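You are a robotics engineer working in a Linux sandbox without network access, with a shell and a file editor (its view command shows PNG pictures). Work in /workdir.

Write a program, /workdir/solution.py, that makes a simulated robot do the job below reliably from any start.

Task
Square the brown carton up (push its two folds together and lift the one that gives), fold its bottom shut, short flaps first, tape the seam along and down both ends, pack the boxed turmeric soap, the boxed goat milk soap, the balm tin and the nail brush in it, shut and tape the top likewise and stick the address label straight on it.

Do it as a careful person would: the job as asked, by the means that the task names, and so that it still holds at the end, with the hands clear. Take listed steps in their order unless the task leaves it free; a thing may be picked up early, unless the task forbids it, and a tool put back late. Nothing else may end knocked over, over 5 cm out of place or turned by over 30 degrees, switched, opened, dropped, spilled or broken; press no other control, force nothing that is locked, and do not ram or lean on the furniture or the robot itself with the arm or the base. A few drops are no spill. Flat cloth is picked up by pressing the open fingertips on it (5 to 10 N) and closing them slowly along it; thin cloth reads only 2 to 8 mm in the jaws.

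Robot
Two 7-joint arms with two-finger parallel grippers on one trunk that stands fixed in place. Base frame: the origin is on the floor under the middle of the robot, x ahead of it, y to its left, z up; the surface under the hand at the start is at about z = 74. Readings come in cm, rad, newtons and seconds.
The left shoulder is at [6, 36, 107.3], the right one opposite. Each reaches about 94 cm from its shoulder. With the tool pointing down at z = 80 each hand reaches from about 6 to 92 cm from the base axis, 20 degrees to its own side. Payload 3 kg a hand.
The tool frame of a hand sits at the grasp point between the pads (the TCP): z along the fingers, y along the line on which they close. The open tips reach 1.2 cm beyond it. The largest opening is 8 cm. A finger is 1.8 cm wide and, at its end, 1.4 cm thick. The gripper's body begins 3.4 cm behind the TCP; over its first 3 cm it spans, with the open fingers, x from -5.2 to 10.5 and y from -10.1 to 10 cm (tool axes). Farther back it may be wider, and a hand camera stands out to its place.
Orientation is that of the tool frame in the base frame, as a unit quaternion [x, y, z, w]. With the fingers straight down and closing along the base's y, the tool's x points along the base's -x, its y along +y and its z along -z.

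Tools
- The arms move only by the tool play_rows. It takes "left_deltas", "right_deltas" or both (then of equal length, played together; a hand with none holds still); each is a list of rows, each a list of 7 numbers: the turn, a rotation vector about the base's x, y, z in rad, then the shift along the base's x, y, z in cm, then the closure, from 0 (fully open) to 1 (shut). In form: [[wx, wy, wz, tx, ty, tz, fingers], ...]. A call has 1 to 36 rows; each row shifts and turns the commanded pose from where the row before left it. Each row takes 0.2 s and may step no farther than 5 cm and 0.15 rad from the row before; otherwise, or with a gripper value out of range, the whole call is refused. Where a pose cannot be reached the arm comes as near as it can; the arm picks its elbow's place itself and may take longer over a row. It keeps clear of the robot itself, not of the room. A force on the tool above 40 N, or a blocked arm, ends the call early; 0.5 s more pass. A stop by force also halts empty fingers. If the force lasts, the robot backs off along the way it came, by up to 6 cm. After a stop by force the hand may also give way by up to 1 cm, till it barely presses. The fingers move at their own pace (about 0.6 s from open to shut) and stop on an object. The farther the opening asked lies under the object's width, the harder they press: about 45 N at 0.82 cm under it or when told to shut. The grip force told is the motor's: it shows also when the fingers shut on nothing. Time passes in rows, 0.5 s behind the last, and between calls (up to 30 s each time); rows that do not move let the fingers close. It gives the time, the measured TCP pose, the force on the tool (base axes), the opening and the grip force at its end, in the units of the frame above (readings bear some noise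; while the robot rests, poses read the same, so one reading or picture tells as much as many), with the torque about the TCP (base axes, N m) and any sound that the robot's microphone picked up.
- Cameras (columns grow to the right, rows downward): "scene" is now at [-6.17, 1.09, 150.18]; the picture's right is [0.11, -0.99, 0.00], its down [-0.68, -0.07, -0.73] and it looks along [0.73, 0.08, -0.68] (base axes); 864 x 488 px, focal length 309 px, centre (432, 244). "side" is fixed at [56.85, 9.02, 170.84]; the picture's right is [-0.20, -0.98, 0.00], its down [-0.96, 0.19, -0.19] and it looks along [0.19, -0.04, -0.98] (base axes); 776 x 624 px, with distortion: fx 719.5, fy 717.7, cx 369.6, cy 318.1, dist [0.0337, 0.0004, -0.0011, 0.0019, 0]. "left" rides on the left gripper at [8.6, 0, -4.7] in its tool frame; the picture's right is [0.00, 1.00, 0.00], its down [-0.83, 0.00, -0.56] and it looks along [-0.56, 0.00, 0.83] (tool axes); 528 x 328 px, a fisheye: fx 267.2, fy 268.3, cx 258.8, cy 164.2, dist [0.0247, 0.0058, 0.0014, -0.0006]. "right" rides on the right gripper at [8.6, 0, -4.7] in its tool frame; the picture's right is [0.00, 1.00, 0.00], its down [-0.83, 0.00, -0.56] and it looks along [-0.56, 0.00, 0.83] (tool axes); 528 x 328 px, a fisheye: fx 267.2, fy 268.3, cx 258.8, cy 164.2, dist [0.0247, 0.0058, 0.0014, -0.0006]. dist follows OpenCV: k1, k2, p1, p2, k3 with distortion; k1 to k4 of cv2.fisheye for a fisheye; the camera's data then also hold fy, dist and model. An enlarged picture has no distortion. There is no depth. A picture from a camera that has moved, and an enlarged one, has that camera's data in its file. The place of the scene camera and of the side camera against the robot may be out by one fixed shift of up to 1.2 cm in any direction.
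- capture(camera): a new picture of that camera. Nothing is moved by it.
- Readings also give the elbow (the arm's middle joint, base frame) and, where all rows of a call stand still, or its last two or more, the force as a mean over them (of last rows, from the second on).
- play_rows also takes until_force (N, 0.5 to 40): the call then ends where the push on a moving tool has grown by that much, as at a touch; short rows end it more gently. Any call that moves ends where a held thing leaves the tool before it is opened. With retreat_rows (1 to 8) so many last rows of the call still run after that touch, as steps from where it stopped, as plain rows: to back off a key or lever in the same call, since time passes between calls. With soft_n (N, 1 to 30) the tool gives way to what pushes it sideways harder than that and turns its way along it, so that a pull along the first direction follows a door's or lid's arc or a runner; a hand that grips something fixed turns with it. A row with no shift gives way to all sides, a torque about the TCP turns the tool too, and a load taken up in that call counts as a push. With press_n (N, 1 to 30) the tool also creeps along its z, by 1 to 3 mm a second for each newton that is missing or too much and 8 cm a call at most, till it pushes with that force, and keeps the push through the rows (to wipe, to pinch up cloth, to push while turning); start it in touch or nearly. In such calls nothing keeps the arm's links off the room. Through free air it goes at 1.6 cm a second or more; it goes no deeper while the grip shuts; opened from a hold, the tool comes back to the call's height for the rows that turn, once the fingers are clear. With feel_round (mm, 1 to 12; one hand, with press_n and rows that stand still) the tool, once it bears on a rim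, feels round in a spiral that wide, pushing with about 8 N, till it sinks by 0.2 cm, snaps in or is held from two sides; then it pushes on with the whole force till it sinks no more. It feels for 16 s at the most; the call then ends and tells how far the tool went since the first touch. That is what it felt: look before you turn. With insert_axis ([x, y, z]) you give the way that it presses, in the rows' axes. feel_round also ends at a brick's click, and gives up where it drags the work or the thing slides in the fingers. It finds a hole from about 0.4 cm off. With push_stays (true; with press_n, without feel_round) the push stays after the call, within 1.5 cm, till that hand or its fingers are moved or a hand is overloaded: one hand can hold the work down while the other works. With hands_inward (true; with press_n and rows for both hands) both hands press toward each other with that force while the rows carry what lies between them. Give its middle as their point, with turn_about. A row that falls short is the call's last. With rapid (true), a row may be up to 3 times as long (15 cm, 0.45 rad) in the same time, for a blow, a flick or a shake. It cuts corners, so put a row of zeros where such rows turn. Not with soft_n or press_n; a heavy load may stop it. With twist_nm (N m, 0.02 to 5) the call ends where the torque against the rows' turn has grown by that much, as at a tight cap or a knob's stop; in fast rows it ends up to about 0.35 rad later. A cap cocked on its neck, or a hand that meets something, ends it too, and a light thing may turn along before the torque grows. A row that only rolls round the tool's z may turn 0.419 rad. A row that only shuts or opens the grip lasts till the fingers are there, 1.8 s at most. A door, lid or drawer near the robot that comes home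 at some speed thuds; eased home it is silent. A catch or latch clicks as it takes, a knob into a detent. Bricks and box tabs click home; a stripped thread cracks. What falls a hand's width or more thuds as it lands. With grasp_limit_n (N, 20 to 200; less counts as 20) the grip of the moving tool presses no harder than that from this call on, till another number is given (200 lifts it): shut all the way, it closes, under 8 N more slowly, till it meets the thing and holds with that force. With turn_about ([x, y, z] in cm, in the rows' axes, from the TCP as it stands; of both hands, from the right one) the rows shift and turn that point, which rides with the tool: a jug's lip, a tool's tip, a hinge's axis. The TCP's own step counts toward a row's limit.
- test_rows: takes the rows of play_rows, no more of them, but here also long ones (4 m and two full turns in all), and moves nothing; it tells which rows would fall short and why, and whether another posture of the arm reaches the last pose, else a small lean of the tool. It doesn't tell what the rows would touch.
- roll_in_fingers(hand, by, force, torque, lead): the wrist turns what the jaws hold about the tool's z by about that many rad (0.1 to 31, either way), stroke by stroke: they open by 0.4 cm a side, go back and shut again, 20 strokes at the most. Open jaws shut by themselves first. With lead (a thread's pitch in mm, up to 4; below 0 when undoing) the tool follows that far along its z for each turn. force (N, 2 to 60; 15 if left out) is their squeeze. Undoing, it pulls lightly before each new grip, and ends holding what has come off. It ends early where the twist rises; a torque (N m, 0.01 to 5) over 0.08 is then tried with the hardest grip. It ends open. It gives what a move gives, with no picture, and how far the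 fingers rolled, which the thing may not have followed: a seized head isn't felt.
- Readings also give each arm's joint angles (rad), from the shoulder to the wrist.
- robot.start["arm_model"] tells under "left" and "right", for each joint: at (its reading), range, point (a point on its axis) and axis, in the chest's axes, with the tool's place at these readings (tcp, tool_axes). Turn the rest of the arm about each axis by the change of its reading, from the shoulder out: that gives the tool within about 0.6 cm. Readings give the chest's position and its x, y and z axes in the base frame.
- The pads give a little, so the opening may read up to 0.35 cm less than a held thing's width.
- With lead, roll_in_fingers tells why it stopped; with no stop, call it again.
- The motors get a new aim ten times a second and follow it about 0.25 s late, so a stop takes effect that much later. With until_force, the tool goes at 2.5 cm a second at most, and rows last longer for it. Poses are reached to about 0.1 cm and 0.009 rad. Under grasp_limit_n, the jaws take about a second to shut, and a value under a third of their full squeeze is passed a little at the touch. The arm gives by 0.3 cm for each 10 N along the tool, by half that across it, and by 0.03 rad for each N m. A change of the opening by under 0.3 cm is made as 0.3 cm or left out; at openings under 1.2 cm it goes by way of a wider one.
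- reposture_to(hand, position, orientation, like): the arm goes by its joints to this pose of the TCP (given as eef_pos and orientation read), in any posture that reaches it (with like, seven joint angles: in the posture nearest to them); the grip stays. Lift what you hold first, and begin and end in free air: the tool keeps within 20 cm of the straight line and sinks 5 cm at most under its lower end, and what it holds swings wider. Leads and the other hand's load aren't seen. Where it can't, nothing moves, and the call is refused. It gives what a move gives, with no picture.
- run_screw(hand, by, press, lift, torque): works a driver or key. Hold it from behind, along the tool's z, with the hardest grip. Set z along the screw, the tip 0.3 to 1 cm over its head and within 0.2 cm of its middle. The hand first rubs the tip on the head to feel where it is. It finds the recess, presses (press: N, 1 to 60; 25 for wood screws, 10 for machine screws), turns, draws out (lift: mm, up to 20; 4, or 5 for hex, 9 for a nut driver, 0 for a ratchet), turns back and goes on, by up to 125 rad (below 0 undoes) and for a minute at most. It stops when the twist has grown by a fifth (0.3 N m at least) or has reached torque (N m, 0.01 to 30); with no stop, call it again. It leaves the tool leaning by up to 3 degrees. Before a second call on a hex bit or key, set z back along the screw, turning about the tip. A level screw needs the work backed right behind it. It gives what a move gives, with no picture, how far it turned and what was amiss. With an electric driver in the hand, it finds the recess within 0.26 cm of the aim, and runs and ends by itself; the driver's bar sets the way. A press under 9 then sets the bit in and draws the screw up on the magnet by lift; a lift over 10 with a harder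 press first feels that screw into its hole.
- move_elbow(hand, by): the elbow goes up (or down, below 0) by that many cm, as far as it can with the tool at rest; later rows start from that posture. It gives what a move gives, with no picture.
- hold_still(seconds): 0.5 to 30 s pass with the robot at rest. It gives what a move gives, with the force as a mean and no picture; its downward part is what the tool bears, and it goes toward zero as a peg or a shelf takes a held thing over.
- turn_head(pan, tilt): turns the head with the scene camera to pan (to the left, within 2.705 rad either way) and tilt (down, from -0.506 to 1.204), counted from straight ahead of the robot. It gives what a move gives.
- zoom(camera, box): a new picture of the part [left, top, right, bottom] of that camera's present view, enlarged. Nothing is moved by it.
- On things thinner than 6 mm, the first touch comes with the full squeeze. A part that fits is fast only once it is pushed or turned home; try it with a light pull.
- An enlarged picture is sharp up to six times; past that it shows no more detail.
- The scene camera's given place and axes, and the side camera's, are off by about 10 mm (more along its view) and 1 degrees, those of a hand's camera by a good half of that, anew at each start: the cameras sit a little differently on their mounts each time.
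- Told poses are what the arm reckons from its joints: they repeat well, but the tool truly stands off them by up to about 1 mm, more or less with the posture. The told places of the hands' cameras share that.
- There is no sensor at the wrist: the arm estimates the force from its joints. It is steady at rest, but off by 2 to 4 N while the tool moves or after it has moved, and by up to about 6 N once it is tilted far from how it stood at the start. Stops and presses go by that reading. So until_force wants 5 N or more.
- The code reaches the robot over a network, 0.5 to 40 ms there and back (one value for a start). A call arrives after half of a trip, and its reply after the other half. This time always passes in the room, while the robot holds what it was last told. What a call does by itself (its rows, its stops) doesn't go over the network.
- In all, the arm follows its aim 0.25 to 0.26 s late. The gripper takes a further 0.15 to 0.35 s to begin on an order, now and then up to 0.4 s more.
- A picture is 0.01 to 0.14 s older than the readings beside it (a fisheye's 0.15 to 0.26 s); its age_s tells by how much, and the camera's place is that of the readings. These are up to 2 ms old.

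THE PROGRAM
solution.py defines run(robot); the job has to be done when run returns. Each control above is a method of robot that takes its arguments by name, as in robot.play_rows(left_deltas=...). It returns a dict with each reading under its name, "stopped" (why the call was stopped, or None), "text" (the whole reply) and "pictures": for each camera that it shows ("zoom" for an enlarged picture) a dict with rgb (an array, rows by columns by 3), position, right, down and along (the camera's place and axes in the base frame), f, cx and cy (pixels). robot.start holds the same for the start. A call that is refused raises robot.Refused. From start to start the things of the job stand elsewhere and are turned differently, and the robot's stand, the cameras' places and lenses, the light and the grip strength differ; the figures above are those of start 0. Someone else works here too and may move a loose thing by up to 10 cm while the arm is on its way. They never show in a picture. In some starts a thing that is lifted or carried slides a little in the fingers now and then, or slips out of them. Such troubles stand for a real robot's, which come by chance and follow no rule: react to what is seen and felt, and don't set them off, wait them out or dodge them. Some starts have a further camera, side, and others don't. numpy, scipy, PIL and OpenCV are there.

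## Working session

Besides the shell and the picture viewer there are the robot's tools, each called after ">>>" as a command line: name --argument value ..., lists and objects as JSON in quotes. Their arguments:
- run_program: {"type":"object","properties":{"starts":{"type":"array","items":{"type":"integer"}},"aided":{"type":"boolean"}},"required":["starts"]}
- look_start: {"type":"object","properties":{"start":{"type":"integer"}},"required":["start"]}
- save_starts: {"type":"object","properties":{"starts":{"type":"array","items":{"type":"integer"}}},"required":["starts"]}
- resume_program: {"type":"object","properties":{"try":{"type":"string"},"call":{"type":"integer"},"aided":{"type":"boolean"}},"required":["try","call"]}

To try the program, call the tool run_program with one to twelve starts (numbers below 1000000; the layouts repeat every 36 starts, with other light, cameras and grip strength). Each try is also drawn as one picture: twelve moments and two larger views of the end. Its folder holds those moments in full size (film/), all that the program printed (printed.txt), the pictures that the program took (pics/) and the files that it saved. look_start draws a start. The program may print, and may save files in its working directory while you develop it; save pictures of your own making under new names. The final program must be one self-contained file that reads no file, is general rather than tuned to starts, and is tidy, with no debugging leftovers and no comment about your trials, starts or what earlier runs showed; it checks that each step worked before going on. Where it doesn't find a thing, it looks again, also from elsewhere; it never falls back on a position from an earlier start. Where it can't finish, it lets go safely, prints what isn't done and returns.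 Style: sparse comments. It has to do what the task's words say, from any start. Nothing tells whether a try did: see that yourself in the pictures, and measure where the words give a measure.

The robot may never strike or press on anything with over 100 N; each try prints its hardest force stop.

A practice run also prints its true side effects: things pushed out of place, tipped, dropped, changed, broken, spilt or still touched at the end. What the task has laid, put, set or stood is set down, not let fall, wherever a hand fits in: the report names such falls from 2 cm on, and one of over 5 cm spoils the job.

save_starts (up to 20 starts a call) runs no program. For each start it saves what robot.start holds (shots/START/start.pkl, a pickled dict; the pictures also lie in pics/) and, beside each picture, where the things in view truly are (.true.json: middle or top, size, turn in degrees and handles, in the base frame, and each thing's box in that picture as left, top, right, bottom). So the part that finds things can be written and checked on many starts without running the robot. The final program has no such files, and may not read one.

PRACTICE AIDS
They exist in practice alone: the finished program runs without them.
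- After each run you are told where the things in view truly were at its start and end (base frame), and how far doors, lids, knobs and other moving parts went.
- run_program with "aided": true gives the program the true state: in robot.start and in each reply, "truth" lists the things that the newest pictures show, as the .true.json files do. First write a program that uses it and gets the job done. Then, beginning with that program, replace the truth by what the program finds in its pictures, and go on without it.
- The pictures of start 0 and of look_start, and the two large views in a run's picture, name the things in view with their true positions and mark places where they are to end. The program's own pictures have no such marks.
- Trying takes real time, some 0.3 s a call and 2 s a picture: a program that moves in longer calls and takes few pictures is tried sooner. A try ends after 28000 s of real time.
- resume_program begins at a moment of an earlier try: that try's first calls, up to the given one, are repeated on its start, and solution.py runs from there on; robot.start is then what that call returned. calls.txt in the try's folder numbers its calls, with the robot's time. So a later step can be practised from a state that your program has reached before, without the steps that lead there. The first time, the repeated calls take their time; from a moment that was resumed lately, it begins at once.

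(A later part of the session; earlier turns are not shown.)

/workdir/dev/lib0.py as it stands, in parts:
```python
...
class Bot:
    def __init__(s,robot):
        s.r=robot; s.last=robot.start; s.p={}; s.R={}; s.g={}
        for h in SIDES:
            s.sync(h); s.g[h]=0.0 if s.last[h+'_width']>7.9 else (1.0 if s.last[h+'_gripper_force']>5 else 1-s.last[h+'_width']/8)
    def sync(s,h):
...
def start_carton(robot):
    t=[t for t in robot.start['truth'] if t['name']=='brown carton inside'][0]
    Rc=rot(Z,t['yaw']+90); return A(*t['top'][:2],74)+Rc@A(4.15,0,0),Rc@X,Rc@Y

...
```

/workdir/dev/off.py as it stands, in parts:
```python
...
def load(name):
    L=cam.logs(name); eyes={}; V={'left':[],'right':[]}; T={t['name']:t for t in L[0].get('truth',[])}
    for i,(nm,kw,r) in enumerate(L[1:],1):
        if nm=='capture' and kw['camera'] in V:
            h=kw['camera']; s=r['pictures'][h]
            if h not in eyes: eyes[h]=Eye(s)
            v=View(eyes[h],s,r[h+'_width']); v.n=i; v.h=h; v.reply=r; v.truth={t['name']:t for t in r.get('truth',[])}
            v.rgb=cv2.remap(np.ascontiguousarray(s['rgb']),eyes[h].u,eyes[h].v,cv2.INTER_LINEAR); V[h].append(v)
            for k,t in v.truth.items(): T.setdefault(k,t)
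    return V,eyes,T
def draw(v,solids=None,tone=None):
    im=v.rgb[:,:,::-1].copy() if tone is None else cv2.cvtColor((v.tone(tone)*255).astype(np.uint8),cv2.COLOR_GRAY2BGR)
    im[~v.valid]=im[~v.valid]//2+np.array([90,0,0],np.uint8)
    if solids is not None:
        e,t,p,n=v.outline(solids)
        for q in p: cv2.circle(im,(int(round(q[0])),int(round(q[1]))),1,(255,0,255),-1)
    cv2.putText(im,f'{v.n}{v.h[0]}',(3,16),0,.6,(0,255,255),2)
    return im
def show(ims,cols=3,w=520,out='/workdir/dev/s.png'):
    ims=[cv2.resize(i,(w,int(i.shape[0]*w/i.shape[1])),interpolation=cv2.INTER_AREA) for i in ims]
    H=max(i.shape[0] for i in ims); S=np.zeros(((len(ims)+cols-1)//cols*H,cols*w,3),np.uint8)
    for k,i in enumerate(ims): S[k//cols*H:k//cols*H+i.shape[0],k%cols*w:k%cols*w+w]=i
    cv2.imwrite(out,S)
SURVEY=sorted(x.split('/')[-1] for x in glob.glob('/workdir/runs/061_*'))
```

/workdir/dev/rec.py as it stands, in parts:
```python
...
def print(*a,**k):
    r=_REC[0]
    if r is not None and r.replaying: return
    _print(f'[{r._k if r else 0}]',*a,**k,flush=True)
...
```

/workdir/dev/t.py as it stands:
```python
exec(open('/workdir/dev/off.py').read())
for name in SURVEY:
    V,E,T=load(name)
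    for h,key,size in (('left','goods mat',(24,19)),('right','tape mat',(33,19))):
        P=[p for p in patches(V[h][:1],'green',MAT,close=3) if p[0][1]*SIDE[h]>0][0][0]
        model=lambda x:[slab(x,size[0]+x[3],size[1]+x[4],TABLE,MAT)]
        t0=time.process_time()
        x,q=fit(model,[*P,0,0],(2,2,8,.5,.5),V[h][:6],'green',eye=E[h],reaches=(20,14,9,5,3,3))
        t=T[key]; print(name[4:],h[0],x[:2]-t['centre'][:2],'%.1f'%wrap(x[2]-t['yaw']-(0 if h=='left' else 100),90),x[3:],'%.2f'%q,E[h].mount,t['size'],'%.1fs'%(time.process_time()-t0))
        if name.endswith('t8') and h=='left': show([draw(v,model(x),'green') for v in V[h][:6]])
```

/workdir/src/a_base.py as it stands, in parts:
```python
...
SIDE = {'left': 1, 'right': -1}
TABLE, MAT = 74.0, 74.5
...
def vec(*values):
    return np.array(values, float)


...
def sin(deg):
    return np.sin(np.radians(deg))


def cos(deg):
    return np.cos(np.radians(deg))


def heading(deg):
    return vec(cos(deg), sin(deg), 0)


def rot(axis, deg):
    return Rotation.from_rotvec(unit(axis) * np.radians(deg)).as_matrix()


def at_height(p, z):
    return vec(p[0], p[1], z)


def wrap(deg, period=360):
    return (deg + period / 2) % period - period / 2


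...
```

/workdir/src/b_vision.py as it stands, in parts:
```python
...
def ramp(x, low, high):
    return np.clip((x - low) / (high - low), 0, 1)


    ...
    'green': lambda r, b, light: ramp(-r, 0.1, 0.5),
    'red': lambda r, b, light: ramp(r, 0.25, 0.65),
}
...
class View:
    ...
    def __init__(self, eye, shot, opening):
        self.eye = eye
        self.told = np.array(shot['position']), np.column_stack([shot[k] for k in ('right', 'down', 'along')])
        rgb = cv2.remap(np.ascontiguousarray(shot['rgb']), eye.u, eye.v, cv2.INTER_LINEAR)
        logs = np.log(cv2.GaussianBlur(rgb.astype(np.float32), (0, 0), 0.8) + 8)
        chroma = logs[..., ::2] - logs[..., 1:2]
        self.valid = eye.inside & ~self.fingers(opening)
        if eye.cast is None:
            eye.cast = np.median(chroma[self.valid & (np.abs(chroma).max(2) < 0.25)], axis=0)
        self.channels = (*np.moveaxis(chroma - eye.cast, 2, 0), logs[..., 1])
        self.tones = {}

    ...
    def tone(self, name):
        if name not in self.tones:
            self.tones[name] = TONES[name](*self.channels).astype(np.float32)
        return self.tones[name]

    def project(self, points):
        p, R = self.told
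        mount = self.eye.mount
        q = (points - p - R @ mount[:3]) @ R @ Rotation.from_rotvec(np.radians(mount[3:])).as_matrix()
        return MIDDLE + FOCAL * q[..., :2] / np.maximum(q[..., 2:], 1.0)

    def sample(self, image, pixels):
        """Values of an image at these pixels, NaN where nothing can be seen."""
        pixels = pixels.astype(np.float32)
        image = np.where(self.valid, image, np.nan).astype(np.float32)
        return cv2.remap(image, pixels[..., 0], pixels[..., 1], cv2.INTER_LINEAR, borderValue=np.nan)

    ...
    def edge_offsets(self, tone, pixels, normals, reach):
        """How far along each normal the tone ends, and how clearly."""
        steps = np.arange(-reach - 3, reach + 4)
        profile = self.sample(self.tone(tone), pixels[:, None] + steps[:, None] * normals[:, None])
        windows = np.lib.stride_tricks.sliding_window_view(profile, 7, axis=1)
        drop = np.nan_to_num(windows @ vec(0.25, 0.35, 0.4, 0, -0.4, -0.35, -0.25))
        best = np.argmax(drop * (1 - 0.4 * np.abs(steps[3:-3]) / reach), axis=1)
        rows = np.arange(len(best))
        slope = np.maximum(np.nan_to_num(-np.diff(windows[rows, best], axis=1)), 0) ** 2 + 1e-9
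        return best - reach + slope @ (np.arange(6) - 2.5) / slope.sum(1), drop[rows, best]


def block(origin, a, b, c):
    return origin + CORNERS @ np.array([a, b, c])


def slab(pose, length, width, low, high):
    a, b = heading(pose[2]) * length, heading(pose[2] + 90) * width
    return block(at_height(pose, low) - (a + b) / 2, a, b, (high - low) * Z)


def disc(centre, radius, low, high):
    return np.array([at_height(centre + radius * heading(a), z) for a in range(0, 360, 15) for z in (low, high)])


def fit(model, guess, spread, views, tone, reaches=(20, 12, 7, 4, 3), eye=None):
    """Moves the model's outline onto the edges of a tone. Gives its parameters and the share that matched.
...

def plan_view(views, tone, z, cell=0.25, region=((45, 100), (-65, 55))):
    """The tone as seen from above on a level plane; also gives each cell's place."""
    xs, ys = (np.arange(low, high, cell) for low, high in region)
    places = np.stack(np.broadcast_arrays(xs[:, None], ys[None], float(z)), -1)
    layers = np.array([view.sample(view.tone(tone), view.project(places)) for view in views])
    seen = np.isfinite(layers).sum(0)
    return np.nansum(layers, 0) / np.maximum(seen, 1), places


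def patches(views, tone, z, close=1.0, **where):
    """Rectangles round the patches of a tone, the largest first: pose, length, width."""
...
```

View /workdir/dev/s.png

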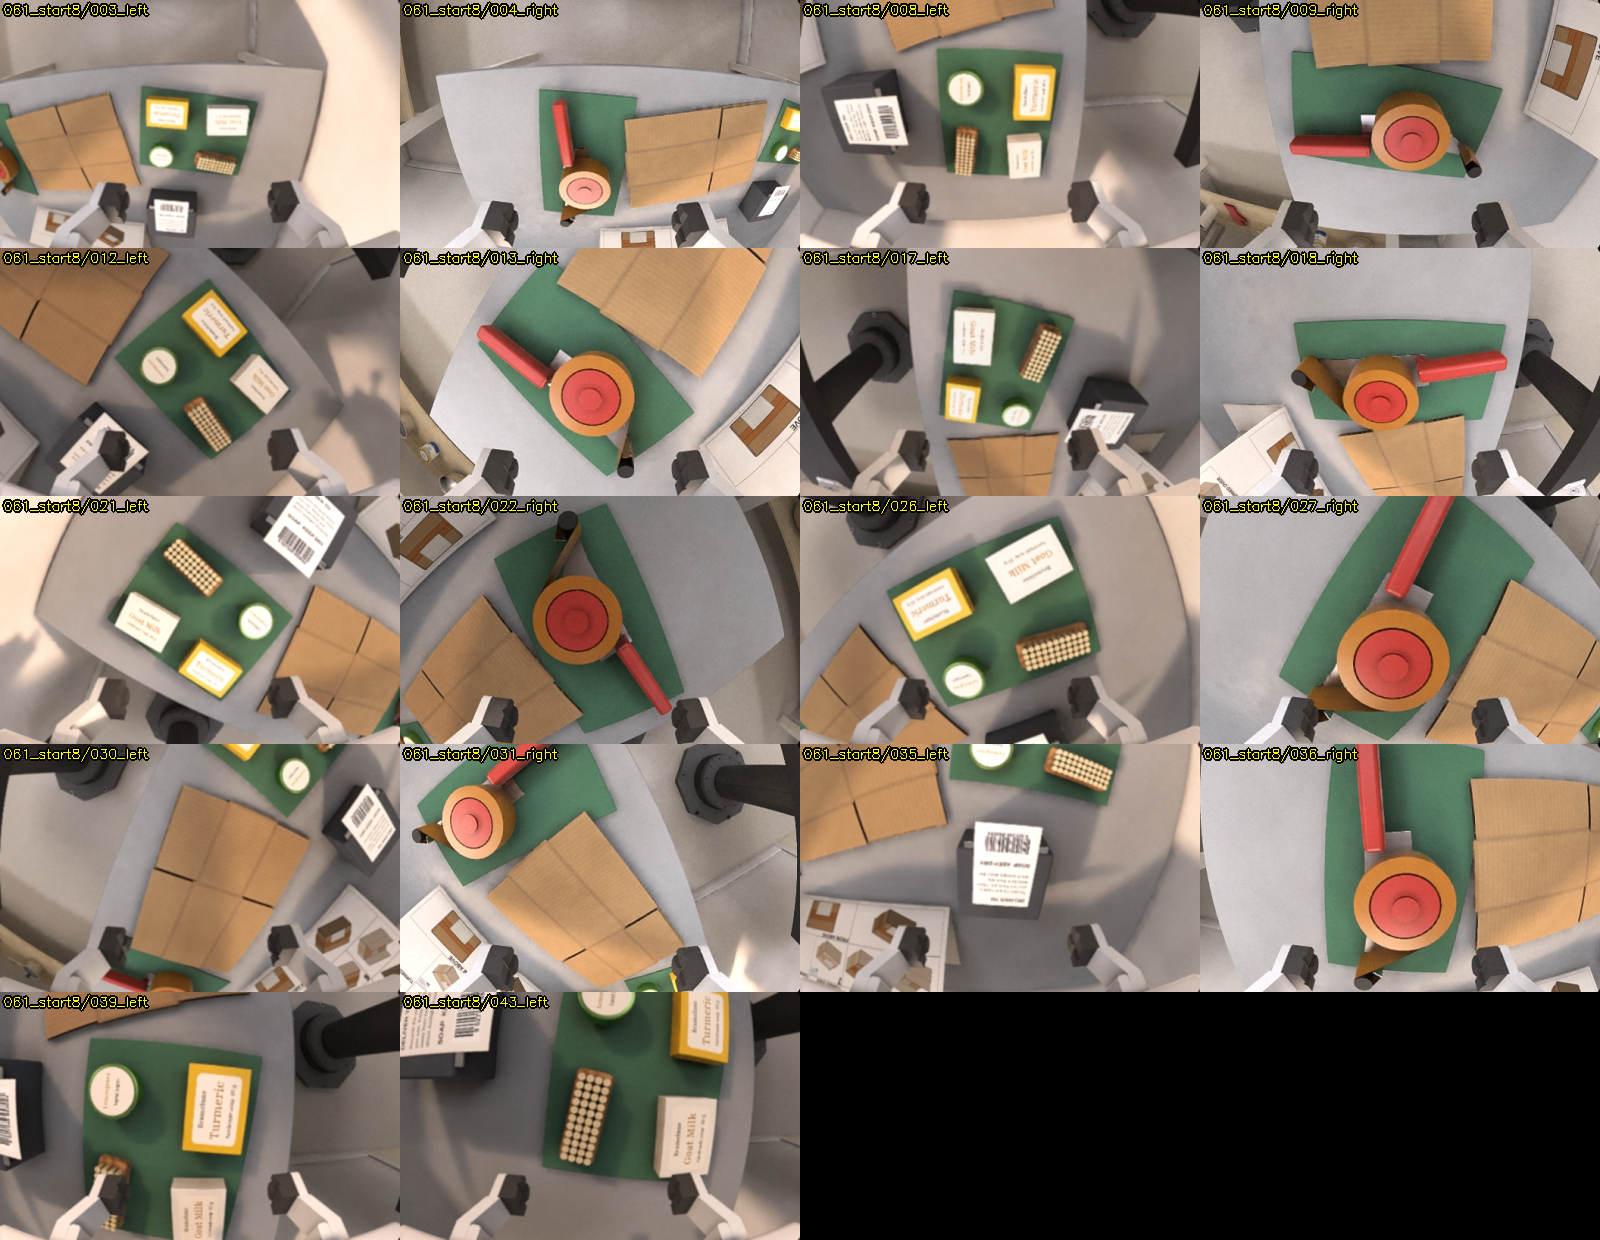

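```bash
cd /workdir; python3 - <<'EOF'
s=open('dev/off.py').read()
s=s.replace("    for i,(nm,kw,r) in enumerate(L[1:],1):\n","    last=L[0]\n    for i,(nm,kw,r) in enumerate(L[1:],1):\n        if isinstance(r,dict) and 'left_width' in r: last=r\n").replace("r[h+'_width']","last[h+'_width']").replace("v.reply=r","v.reply=last")
open('dev/off.py','w').write(s)
EOF
rm dev/s.png; python3 dev/t.py
```

```text
start0 l [0.04 0.03] -0.2 [-0.33 -0.3 ] 0.88 [-0.18 -0.17  0.09 -0.01  0.19 -0.1 ] [24.0, 19.0, 0.5] 0.1s
start0 r [ 0.07 -0.02] -10.3 [-0.45 -0.36] 0.91 [ 0.32 -0.35 -0.43 -0.18  0.3  -0.04] [19.0, 33.0, 0.5] 0.1s
start13 l [ 0.01 -0.11] -0.5 [-0.21 -0.21] 0.88 [ 0.54 -0.1   0.82 -0.43  0.15 -0.02] [24.0, 19.0, 0.5] 0.1s
start13 r [-0.1  -0.01] -9.4 [-0.48 -0.36] 0.92 [-0.02  0.37  0.12  0.29  0.28 -0.09] [19.0, 33.0, 0.5] 0.1s
start17 l [-0.05  0.04] 1.2 [-0.39 -0.37] 0.90 [-0.21  0.3  -0.64 -0.35 -0.31 -0.08] [24.0, 19.0, 0.5] 0.1s
start17 r [0.03 0.07] -10.2 [-0.38 -0.3 ] 0.72 [ 0.3  -0.37  0.14  0.06  0.2  -0.42] [19.0, 33.0, 0.5] 0.1s
start21 l [ 0.02 -0.03] 0.0 [-0.36 -0.34] 0.87 [ 0.86 -0.15 -0.51 -0.19  0.36 -0.13] [24.0, 19.0, 0.5] 0.1s
start21 r [0.09 0.03] -10.6 [-0.45 -0.37] 0.91 [-0.01  0.   -0.2   0.34 -0.18 -0.47] [19.0, 33.0, 0.5] 0.1s
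start26 l [-0.13 -0.07] -0.2 [-0.32 -0.29] 0.85 [-0.63  0.11  0.12 -0.61  0.04 -0.17] [24.0, 19.0, 0.5] 0.1s
start26 r [-0.05  0.03] -10.3 [-0.43 -0.35] 0.90 [ 0.41 -0.52 -0.3   0.29  0.16  0.25] [19.0, 33.0, 0.5] 0.1s
start3 l [-0.09  0.14] 1.1 [-0.19 -0.21] 0.88 [ 0.27  0.11  0.58 -0.35  0.03  0.05] [24.0, 19.0, 0.5] 0.1s
start3 r [0.05 0.09] -9.8 [-0.28 -0.25] 0.90 [-0.52  0.22  0.53 -0.01 -0.12  0.3 ] [19.0, 33.0, 0.5] 0.1s
start30 l [-0.07 -0.17] -0.2 [-0.32 -0.31] 0.86 [ 0.07 -0.23 -0.04  0.16  0.86  0.09] [24.0, 19.0, 0.5] 0.1s
start30 r [-0.08  0.01] -10.3 [-0.37 -0.3 ] 0.91 [ 0.04  0.54  0.59 -0.29 -0.15  0.12] [19.0, 33.0, 0.5] 0.1s
start8 l [ 0.08 -0.05] 0.2 [-0.55 -0.48] 0.83 [ 0.01  0.13 -0.68 -0.12 -0.38 -0.03] [24.0, 19.0, 0.5] 0.1s
start8 r [ 0.01 -0.01] -10.0 [-0.33 -0.27] 0.78 [ 0.08 -0.51  0.65  0.17  0.26 -0.39] [19.0, 33.0, 0.5] 0.1s
```

```bash
cd /workdir; python3 - <<'EOF'
s=open('src/b_vision.py').read()
s=s.replace("""        rgb = cv2.remap(np.ascontiguousarray(shot['rgb']), eye.u, eye.v, cv2.INTER_LINEAR)
        logs = np.log(cv2.GaussianBlur(rgb.astype(np.float32), (0, 0), 0.8) + 8)
""","""        self.rgb = cv2.remap(shot['rgb'].astype(np.float32), eye.u, eye.v, cv2.INTER_LINEAR)
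        logs = np.log(cv2.GaussianBlur(self.rgb, (0, 0), 0.8) + 8)
""")
s=s.replace("""        rows = np.arange(len(best))
        slope = np.maximum(np.nan_to_num(-np.diff(windows[rows, best], axis=1)), 0) ** 2 + 1e-9
        return best - reach + slope @ (np.arange(6) - 2.5) / slope.sum(1), drop[rows, best]
""","""        offset = best - reach
        for _ in range(2):
            across = (pixels[:, None] + (offset[:, None] + np.arange(-3, 4))[..., None] * normals[:, None]).astype(np.float32)
            change = np.diff(cv2.remap(self.rgb, across[..., 0], across[..., 1], cv2.INTER_LINEAR), axis=1)
            slope = np.maximum((change * change.sum(1, keepdims=True)).sum(2), 0) ** 2 + 1e-9
            offset = offset + slope @ (np.arange(6) - 2.5) / slope.sum(1)
        return offset, drop[np.arange(len(best)), best]
""")
open('src/b_vision.py','w').write(s)
s=open('dev/off.py').read()
s=s.replace("v.rgb=cv2.remap(np.ascontiguousarray(s['rgb']),eyes[h].u,eyes[h].v,cv2.INTER_LINEAR); ","").replace("v.rgb[:,:,::-1].copy()","v.rgb[:,:,::-1].astype(np.uint8).copy()")
open('dev/off.py','w').write(s)
EOF
sed -i "s/name.endswith('t8')/name.endswith('t17')/; s/else 100),90/else 90),90/" dev/t.py; python3 dev/t.py
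```

```text
start0 l [0.03 0.04] -0.3 [-0.04 -0.05] 0.87 [-0.2  -0.17 -0.05 -0.02  0.22 -0.1 ] [24.0, 19.0, 0.5] 0.1s
start0 r [ 0.06 -0.01] -0.3 [-0.07 -0.04] 0.91 [ 0.28 -0.27 -0.59 -0.04  0.37 -0.04] [19.0, 33.0, 0.5] 0.1s
start13 l [ 0.01 -0.1 ] -0.4 [0.09 0.05] 0.87 [ 0.51 -0.11  0.73 -0.44  0.21 -0.05] [24.0, 19.0, 0.5] 0.1s
start13 r [-0.09  0.01] 0.6 [-0.04 -0.  ] 0.92 [-0.06  0.48 -0.04  0.48  0.36 -0.07] [19.0, 33.0, 0.5] 0.1s
start17 l [-0.03  0.05] 1.1 [-0.07 -0.08] 0.90 [-0.21  0.3  -0.81 -0.34 -0.3  -0.03] [24.0, 19.0, 0.5] 0.1s
start17 r [0.04 0.08] -0.2 [-0.  0.] 0.72 [ 0.24 -0.32 -0.01  0.16  0.31 -0.47] [19.0, 33.0, 0.5] 0.1s
start21 l [ 0.03 -0.01] 0.1 [-0.04 -0.05] 0.87 [ 0.85 -0.16 -0.65 -0.21  0.38 -0.16] [24.0, 19.0, 0.5] 0.1s
start21 r [0.09 0.04] -0.6 [-0.06 -0.05] 0.91 [-0.06  0.11 -0.35  0.51 -0.08 -0.51] [19.0, 33.0, 0.5] 0.1s
start26 l [-0.13 -0.04] -0.2 [ 0.01 -0.02] 0.86 [-0.64  0.08 -0.01 -0.66  0.05 -0.18] [24.0, 19.0, 0.5] 0.1s
start26 r [-0.05  0.04] -0.3 [-0.06 -0.04] 0.90 [ 0.35 -0.44 -0.44  0.43  0.26  0.25] [19.0, 33.0, 0.5] 0.1s
start3 l [-0.07  0.16] 1.1 [0.11 0.06] 0.88 [ 0.27  0.11  0.44 -0.36  0.03  0.03] [24.0, 19.0, 0.5] 0.1s
start3 r [0.07 0.09] 0.2 [0.07 0.04] 0.90 [-0.55  0.29  0.41  0.11 -0.06  0.28] [19.0, 33.0, 0.5] 0.1s
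start30 l [-0.07 -0.15] -0.2 [ 0.   -0.03] 0.86 [ 0.05 -0.22 -0.18  0.19  0.9   0.01] [24.0, 19.0, 0.5] 0.1s
start30 r [-0.09  0.02] -0.3 [0.04 0.03] 0.91 [ 0.02  0.66  0.45 -0.08 -0.1   0.14] [19.0, 33.0, 0.5] 0.1s
start8 l [ 0.08 -0.02] 0.1 [-0.14 -0.14] 0.83 [ 0.02  0.11 -0.84 -0.13 -0.42  0.08] [24.0, 19.0, 0.5] 0.1s
start8 r [0.02 0.  ] -0.0 [0.02 0.01] 0.79 [ 0.02 -0.43  0.53  0.32  0.35 -0.4 ] [19.0, 33.0, 0.5] 0.1s
```

View /workdir/dev/s.png

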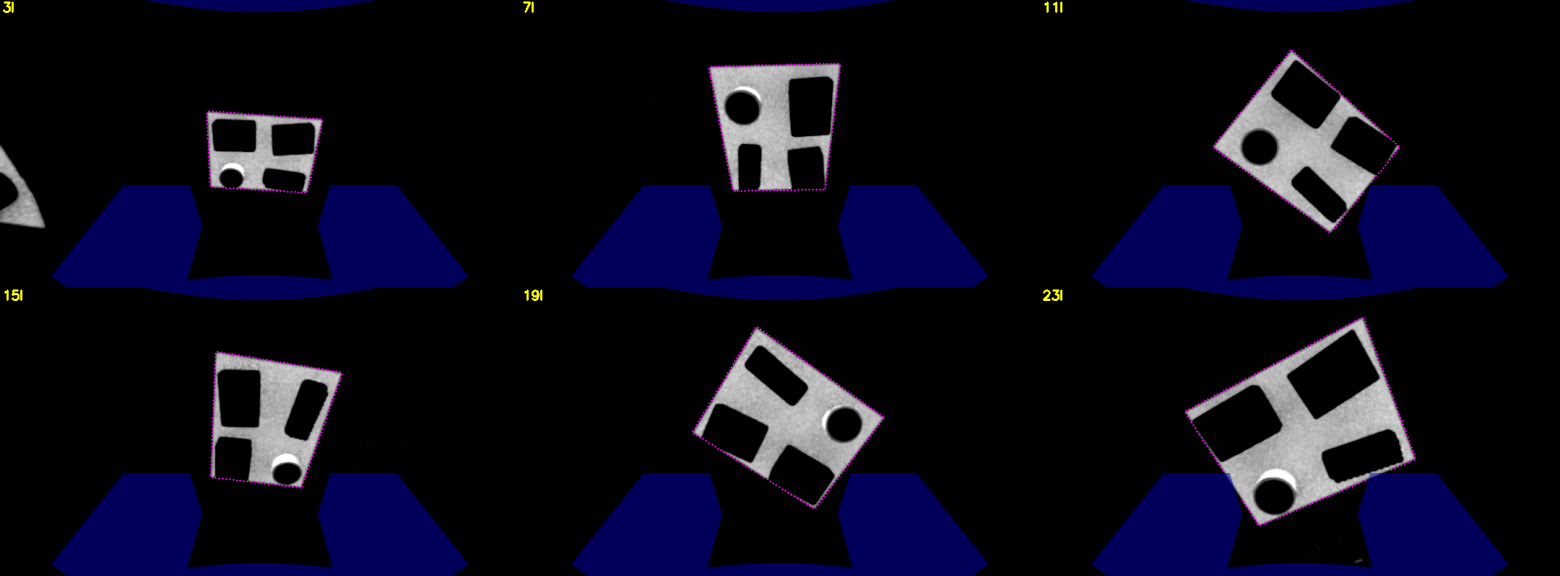

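```bash
cd /workdir; cat > src/d_models.py <<'EOF'


# ---------------------------------------------------------------- models

LONG, SHORT, TALL, FLAP, CARD = 22.35, 15.35, 9.6, 7.5, 0.35


def sleeve(x):
    """The lying carton as one solid: middle of its lowest wall, heading across it, opening angle."""
    origin, ex, ey = at_height(x, TABLE), heading(x[2]), heading(x[2] + 90)
    rise = 15 * (Z * sin(x[3]) - ey * cos(x[3])) + 0.7 * Z
    return [np.array([origin + a * ex + b * ey + c for a in (-12.2, 12.2) for b in (-11, 11) for c in (0 * Z, rise)])]
EOF
cat > dev/t.py <<'EOF'
exec(open('/workdir/dev/off.py').read())
for name in SURVEY:
    V,E,T=load(name)
    for h,key,size in (('left','goods mat',(24,19)),('right','tape mat',(33,19))):
        P=[p for p in patches(V[h][:1],'green',MAT,close=3) if p[0][1]*SIDE[h]>0][0][0]
        model=lambda x:[slab(x,*size,TABLE,MAT)]
        x,q=fit(model,P,(2,2,8),V[h],'green',eye=E[h],reaches=(20,14,9,5,3,3))
        t=T[key]; print(name[4:],h[0],x[:2]-t['centre'][:2],'%.1f'%wrap(x[2]-t['yaw'],90),'%.2f'%q,E[h].mount,end=' ')
        t=T['brown carton inside']; yaw=t['yaw']+90; C=vec(*t['top'])+4.15*heading(yaw)
        model=lambda x:[block(at_height(x,74)-(12.2+x[3]/2)*heading(x[2])-(26+x[4]/2)*heading(x[2]+90),(24.4+x[3])*heading(x[2]),(37+x[4])*heading(x[2]+90),0.8*Z)]
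        x,q=fit(model,[C[0]+1,C[1]-1,yaw+3,0,0],(2,2,8,1,1),V[h][6:7],'brown')
        print('| C',x[:2]-C[:2],'%.1f'%(x[2]-yaw),x[3:],'%.2f'%q)
print({k:v for k,v in T.items() if 'carton' in k and 'flap' not in k})
EOF
python3 dev/t.py
```

```text
start0 l [0.02 0.05] -0.2 0.88 [-0.24 -0.18 -0.11 -0.02  0.28 -0.11] | C [ 0.52 -0.47] -0.1 [0.45 0.3 ] 0.74
start0 r [ 0.07 -0.01] -0.2 0.91 [ 0.29 -0.27 -0.64 -0.03  0.35 -0.06] | C [0.24 0.11] 0.1 [ 0.83 -0.57] 0.76
start13 l [ 0.01 -0.09] -0.5 0.88 [ 0.53 -0.19  0.84 -0.58  0.18  0.03] | C [ 0.32 -0.48] 0.8 [0.05 0.3 ] 0.83
start13 r [-0.09  0.01] 0.5 0.92 [-0.02  0.5  -0.06  0.51  0.3  -0.04] | C [0.16 0.09] -0.1 [ 0.29 -0.36] 0.66
start17 l [-0.04  0.05] 0.3 0.90 [-0.2   0.27 -0.91 -0.38 -0.34  0.78] | C [ 0.03 -0.41] 0.8 [0.27 0.42] 0.82
start17 r [0.04 0.08] -0.1 0.72 [ 0.21 -0.32 -0.01  0.16  0.35 -0.49] | C [0.26 0.13] 0.2 [ 0.84 -0.43] 0.78
start21 l [0.02 0.  ] -0.1 0.88 [ 0.86 -0.25 -0.7  -0.35  0.37  0.02] | C [ 0.05 -0.36] 0.4 [0.33 0.37] 0.90
start21 r [0.09 0.04] -0.5 0.91 [-0.01  0.12 -0.41  0.55 -0.16 -0.64] | C [0.36 0.27] -0.3 [ 0.87 -0.42] 0.75
start26 l [-0.14 -0.03] -0.3 0.87 [-0.66  0.03 -0.01 -0.74  0.07 -0.16] | C [ 0.03 -0.51] -0.4 [0.12 0.18] 0.70
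start26 r [-0.05  0.03] -0.3 0.90 [ 0.36 -0.44 -0.49  0.43  0.25  0.24] | C [0.03 0.05] -0.2 [ 0.82 -0.47] 0.78
start3 l [-0.07  0.16] 0.4 0.89 [ 0.33  0.04  0.56 -0.48 -0.08  0.76] | C [ 0.04 -0.31] 0.6 [0.24 0.29] 0.80
start3 r [0.06 0.09] 0.2 0.91 [-0.54  0.28  0.46  0.09 -0.09  0.32] | C [0.26 0.14] -0.1 [ 0.75 -0.44] 0.78
start30 l [-0.08 -0.15] -0.3 0.87 [-0.05 -0.22 -0.18  0.19  1.05  0.26] | C [ 0.14 -0.66] -0.1 [0.19 0.44] 0.74
start30 r [-0.09  0.03] -0.4 0.91 [ 0.04  0.67  0.48 -0.06 -0.14  0.25] | C [0.1  0.08] -0.3 [ 0.86 -0.54] 0.76
start8 l [ 0.07 -0.01] -0.3 0.85 [ 0.01  0.13 -1.02 -0.1  -0.42  0.55] | C [ 0.15 -0.35] 0.6 [0.27 0.25] 0.74
start8 r [0.01 0.  ] -0.0 0.79 [ 0.03 -0.43  0.54  0.32  0.33 -0.39] | C [0.22 0.24] 0.4 [ 0.3  -0.42] 0.78
{'brown carton': {'name': 'brown carton', 'centre': [71.9, 2.9, 74.2], 'size': [22.0, 9.6, 0.4], 'yaw': -82.0, 'tilt': 0, 'foot_top_z': [74.0, 74.4]}, 'brown carton inside': {'name': 'brown carton inside', 'top': [67.7, 2.3, 81.9], 'size': [20.8, 13.8], 'yaw': -82.0}, 'brown carton back wall': {'name': 'brown carton back wall', 'centre': [74.1, -11.9, 75.1], 'moves': 'turns', 'axis': [-0.99, -0.15, 0.0], 'pivot': [75.7, -22.8, 74.9], 'now': 178.0, 'shut_open': [90.0, 0.0]}, 'brown carton left wall': {'name': 'brown carton left wall', 'centre': [71.4, 6.4, 74.8], 'moves': 'turns', 'axis': [-0.99, -0.15, 0.0], 'pivot': [72.5, -1.0, 74.9], 'now': 2.0, 'shut_open': [90.0, 0.0]}, 'brown carton right wall': {'name': 'brown carton right wall', 'centre': [74.6, -15.4, 74.4], 'moves': 'turns', 'axis': [-0.99, -0.15, 0.0], 'pivot': [73.5, -8.0, 74.4], 'now': 2.0, 'shut_open': [90.0, 0.0]}}
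```

```bash
cd /workdir; python3 - <<'EOF'
s=open('src/b_vision.py').read()
i=s.index("def plan_view(")
s=s[:i]+'''def plan_view(views, tone, heights, middle, radius, cell):
    """The least of a tone that any view shows above each place at these heights; also gives the places."""
    steps = np.arange(-radius, radius, cell)
    places = np.stack(np.broadcast_arrays(middle[0] + steps[:, None], middle[1] + steps, 0.0), -1)
    layers = [view.sample(view.tone(tone), view.project(places + z * Z)) for view in views for z in heights]
    return np.fmin.reduce(layers), places


def rectangle(length, width):
    """Points round a rectangle, each with its outward normal."""
    shares = np.linspace(-0.38, 0.38, 5)
    return np.array([row for s in (1, -1) for t in shares
                     for row in ([s * length / 2, t * width, s, 0], [t * length, s * width / 2, 0, s])])


def circle(radius):
    return np.array([[radius * cos(a), radius * sin(a), cos(a), sin(a)] for a in range(0, 360, 18)])


def spot(views, tone, shape, heights, middle, radius, yaws=range(-90, 90, 4), gap=0.5):
    """Where a tone best fills a shape and ends at its rim: pose, and the share of the rim that agrees."""
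    cell = gap / 2
    margin = int((np.linalg.norm(shape[:, :2], axis=1).max() + gap) / cell) + 2
    plan, places = plan_view(views, tone, heights, middle, radius + margin * cell, cell)
    plan, size = cv2.blur(plan, (2, 2)), len(plan) - 2 * margin
    best = None, -1
    for yaw in yaws:
        turned = shape.reshape(-1, 2, 2) @ rot(Z, -yaw)[:2, :2]
        score = 0
        for point, normal in turned:
            inner, outer = (plan[i:i + size, j:j + size] for i, j in
                            (np.rint((point + s * gap * normal) / cell).astype(int) + margin for s in (-1, 1)))
            contrast = np.nan_to_num(inner - outer, nan=0.1)
            score = score + np.clip(contrast, -0.3, 0.3) / 0.3 + 0.02 * contrast
        i, j = np.unravel_index(np.argmax(score), score.shape)
        if score[i, j] / len(shape) > best[1]:
            best = vec(*places[i + margin, j + margin, :2], yaw), score[i, j] / len(shape)
    return best
'''
s=s.replace("""    'red': lambda""","""    'yellow': lambda r, b, light: ramp(-b, 0.5, 1.0) * ramp(r, -0.1, 0.0),
    'white': lambda r, b, light: light - np.abs(r) - np.abs(b) / 2,
    'red': lambda""")
open('src/b_vision.py','w').write(s)
EOF
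cat >> dev/off.py <<'EOF'
def calib(V,E):
    for h,size in (('left',(24,19)),('right',(33,19))):
        P,q=spot(V[h][:1],'green',rectangle(*size),[MAT],vec(70,32*SIDE[h]),14,gap=1.2)
        x,q2=fit(lambda x:[slab(x,*size,TABLE,MAT)],P,(2,2,8),V[h],'green',eye=E[h],reaches=(20,14,9,5,3,3))
        if q<.7 or q2<.7: print('calib',h,q,q2)
def ortho(v,o,yaw,rx,ry,k=25):
    a=np.arange(rx[0]*k,rx[1]*k)/k; b=np.arange(ry[1]*k,ry[0]*k,-1)/k
    P=o+a[None,:,None]*heading(yaw)+b[:,None,None]*heading(yaw+90)
    uv=v.project(P).astype(np.float32); im=cv2.remap(v.rgb[:,:,::-1].astype(np.uint8),uv[...,0],uv[...,1],cv2.INTER_CUBIC)
    st=2 if k>=12 else 5
    for i in range(int(np.ceil(rx[0]/st))*st,int(rx[1])+1,st):
        x=int((i-rx[0])*k); cv2.line(im,(x,0),(x,8),(255,255,0),1); cv2.putText(im,str(i),(x-6,20),0,.38,(0,255,255),1)
    for i in range(int(np.ceil(ry[0]/st))*st,int(ry[1])+1,st):
        y=int((ry[1]-i)*k); cv2.line(im,(0,y),(8,y),(255,255,0),1); cv2.putText(im,str(i),(10,y+4),0,.38,(0,255,255),1)
    return im
EOF
cat > dev/t.py <<'EOF'
exec(open('/workdir/dev/off.py').read())
ims=[]
for name in SURVEY:
    V,E,T=load(name); t0=time.process_time(); calib(V,E); 
    t=T['red tape gun']; o=vec(*t['handles'][0])
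    def model(x):
        a,b=heading(x[2]),heading(x[2]+90); p=at_height(x,0)
        return [slab([*(p+x[3]*a)[:2],x[2]],x[4],x[5],x[6],x[7]),disc(p+x[8]*a+x[9]*b,x[10],x[11]-.1,x[11])]
    x,q=fit(model,[o[0],o[1],t['yaw'],0,12,2.2,76,78.8,13.1,2.6,3.5,80],[.01,.01,1,1,2,.1,1,1,1,1,1,1],V['right'][1:6]+V['right'][7:8],'red')
    print(name[4:],x[2]-t['yaw'],x[3:],'%.2f'%q,'%.1f'%(time.process_time()-t0))
    if name.endswith('t21'): ims+=[ortho(V['right'][k],at_height(o,z),t['yaw'],(-9,27),(-8,11),20) for k,z in ((2,78.8),(3,78.8),(7,80))]+[draw(V['right'][7],model(x),'red')]
print(t); show(ims,2,720)
EOF
python3 dev/t.py
```

```text
calib left 0.33533335 0.06349206349206349
calib right 0.33533335 0.128680479825518
start0 -0.5645601972634573 [ 0.71 12.86  2.13 76.19 78.87 13.05  2.68  3.77 80.1 ] 0.96 0.4
calib left 0.33533335 0.08571428571428572
calib right 0.33533335 0.11538461538461539
start13 0.4642678281997803 [ 0.37 12.96  2.16 76.09 78.71 12.94  2.83  3.87 79.93] 0.84 0.4
calib left 0.33533335 0.0627659574468085
calib right 0.33533335 0.15884115884115885
start17 -0.18983949943822687 [ 0.58 12.9   2.18 75.68 78.38 12.98  2.71  3.8  79.6 ] 0.97 0.4
calib left 0.33533335 0.050314465408805034
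calib right 0.33533335 0.14285714285714285
start21 -0.1632356506447863 [ 0.57 12.92  2.18 76.02 78.67 13.09  2.61  3.84 80.02] 0.92 0.4
calib left 0.33533335 0.019367991845056064
calib right 0.33533335 0.11049107142857142
start26 -0.03472583515756522 [ 0.56 12.86  2.16 76.2  78.83 12.95  2.7   3.8  80.09] 0.97 0.4
calib left 0.33533335 0.0844354018311292
calib right 0.33533335 0.13354363827549948
start3 0.24698297291392723 [ 0.64 12.89  2.17 76.3  78.99 13.09  2.74  3.84 80.13] 0.97 0.4
calib left 0.33533335 0.0
calib right 0.33533335 0.11617806731813246
start30 -0.3074677840165698 [ 0.45 12.98  2.19 76.2  78.71 12.96  2.72  3.84 80.  ] 0.95 0.4
calib left 0.33533335 0.07635983263598327
calib right 0.33533335 0.0011389521640091116
start8 0.02049701135186499 [ 0.92 12.78  2.15 77.38 79.95 13.13  2.55  3.7  81.26] 0.77 0.4
{'name': 'red tape gun', 'centre': [74.0, -33.4, 77.4], 'size': [30.7, 12.5, 5.8], 'yaw': 5.0, 'tilt': 0, 'foot_top_z': [74.5, 80.3], 'handles': [[64.9, -35.9, 77.4]]}
```

```bash
cd /workdir; sed -i 's/    plan, size = cv2.blur(plan, (2, 2)), len(plan) - 2 \* margin/    size = len(plan) - 2 * margin/' src/b_vision.py; python3 dev/t.py
```

```text
start0 -0.4933309372341128 [ 0.67 12.85  2.14 76.25 78.92 13.05  2.69  3.79 80.07] 0.96 0.4
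start13 0.6493171466126206 [ 0.48 12.93  2.14 76.08 78.74 12.94  2.74  3.82 80.02] 0.94 0.4
start17 -0.03274540476999377 [ 0.63 12.91  2.18 76.17 78.79 13.    2.7   3.8  80.07] 0.98 0.4
start21 -0.37779551874318784 [ 0.7  12.75  2.17 76.2  78.8  13.09  2.7   3.81 80.09] 0.95 0.4
start26 -0.08776062538555252 [ 0.57 12.86  2.17 76.14 78.78 12.95  2.69  3.8  80.06] 0.98 0.4
start3 0.2619750821702409 [ 0.67 12.87  2.17 76.2  78.79 13.06  2.69  3.8  80.06] 0.97 0.4
start30 -0.29219538108085885 [ 0.51 12.96  2.15 76.14 78.75 12.94  2.71  3.81 80.06] 0.96 0.4
start8 -0.00419261696005524 [ 0.6  12.86  2.17 76.19 78.78 13.01  2.7   3.8  80.04] 0.98 0.4
{'name': 'red tape gun', 'centre': [74.0, -33.4, 77.4], 'size': [30.7, 12.5, 5.8], 'yaw': 5.0, 'tilt': 0, 'foot_top_z': [74.5, 80.3], 'handles': [[64.9, -35.9, 77.4]]}
```

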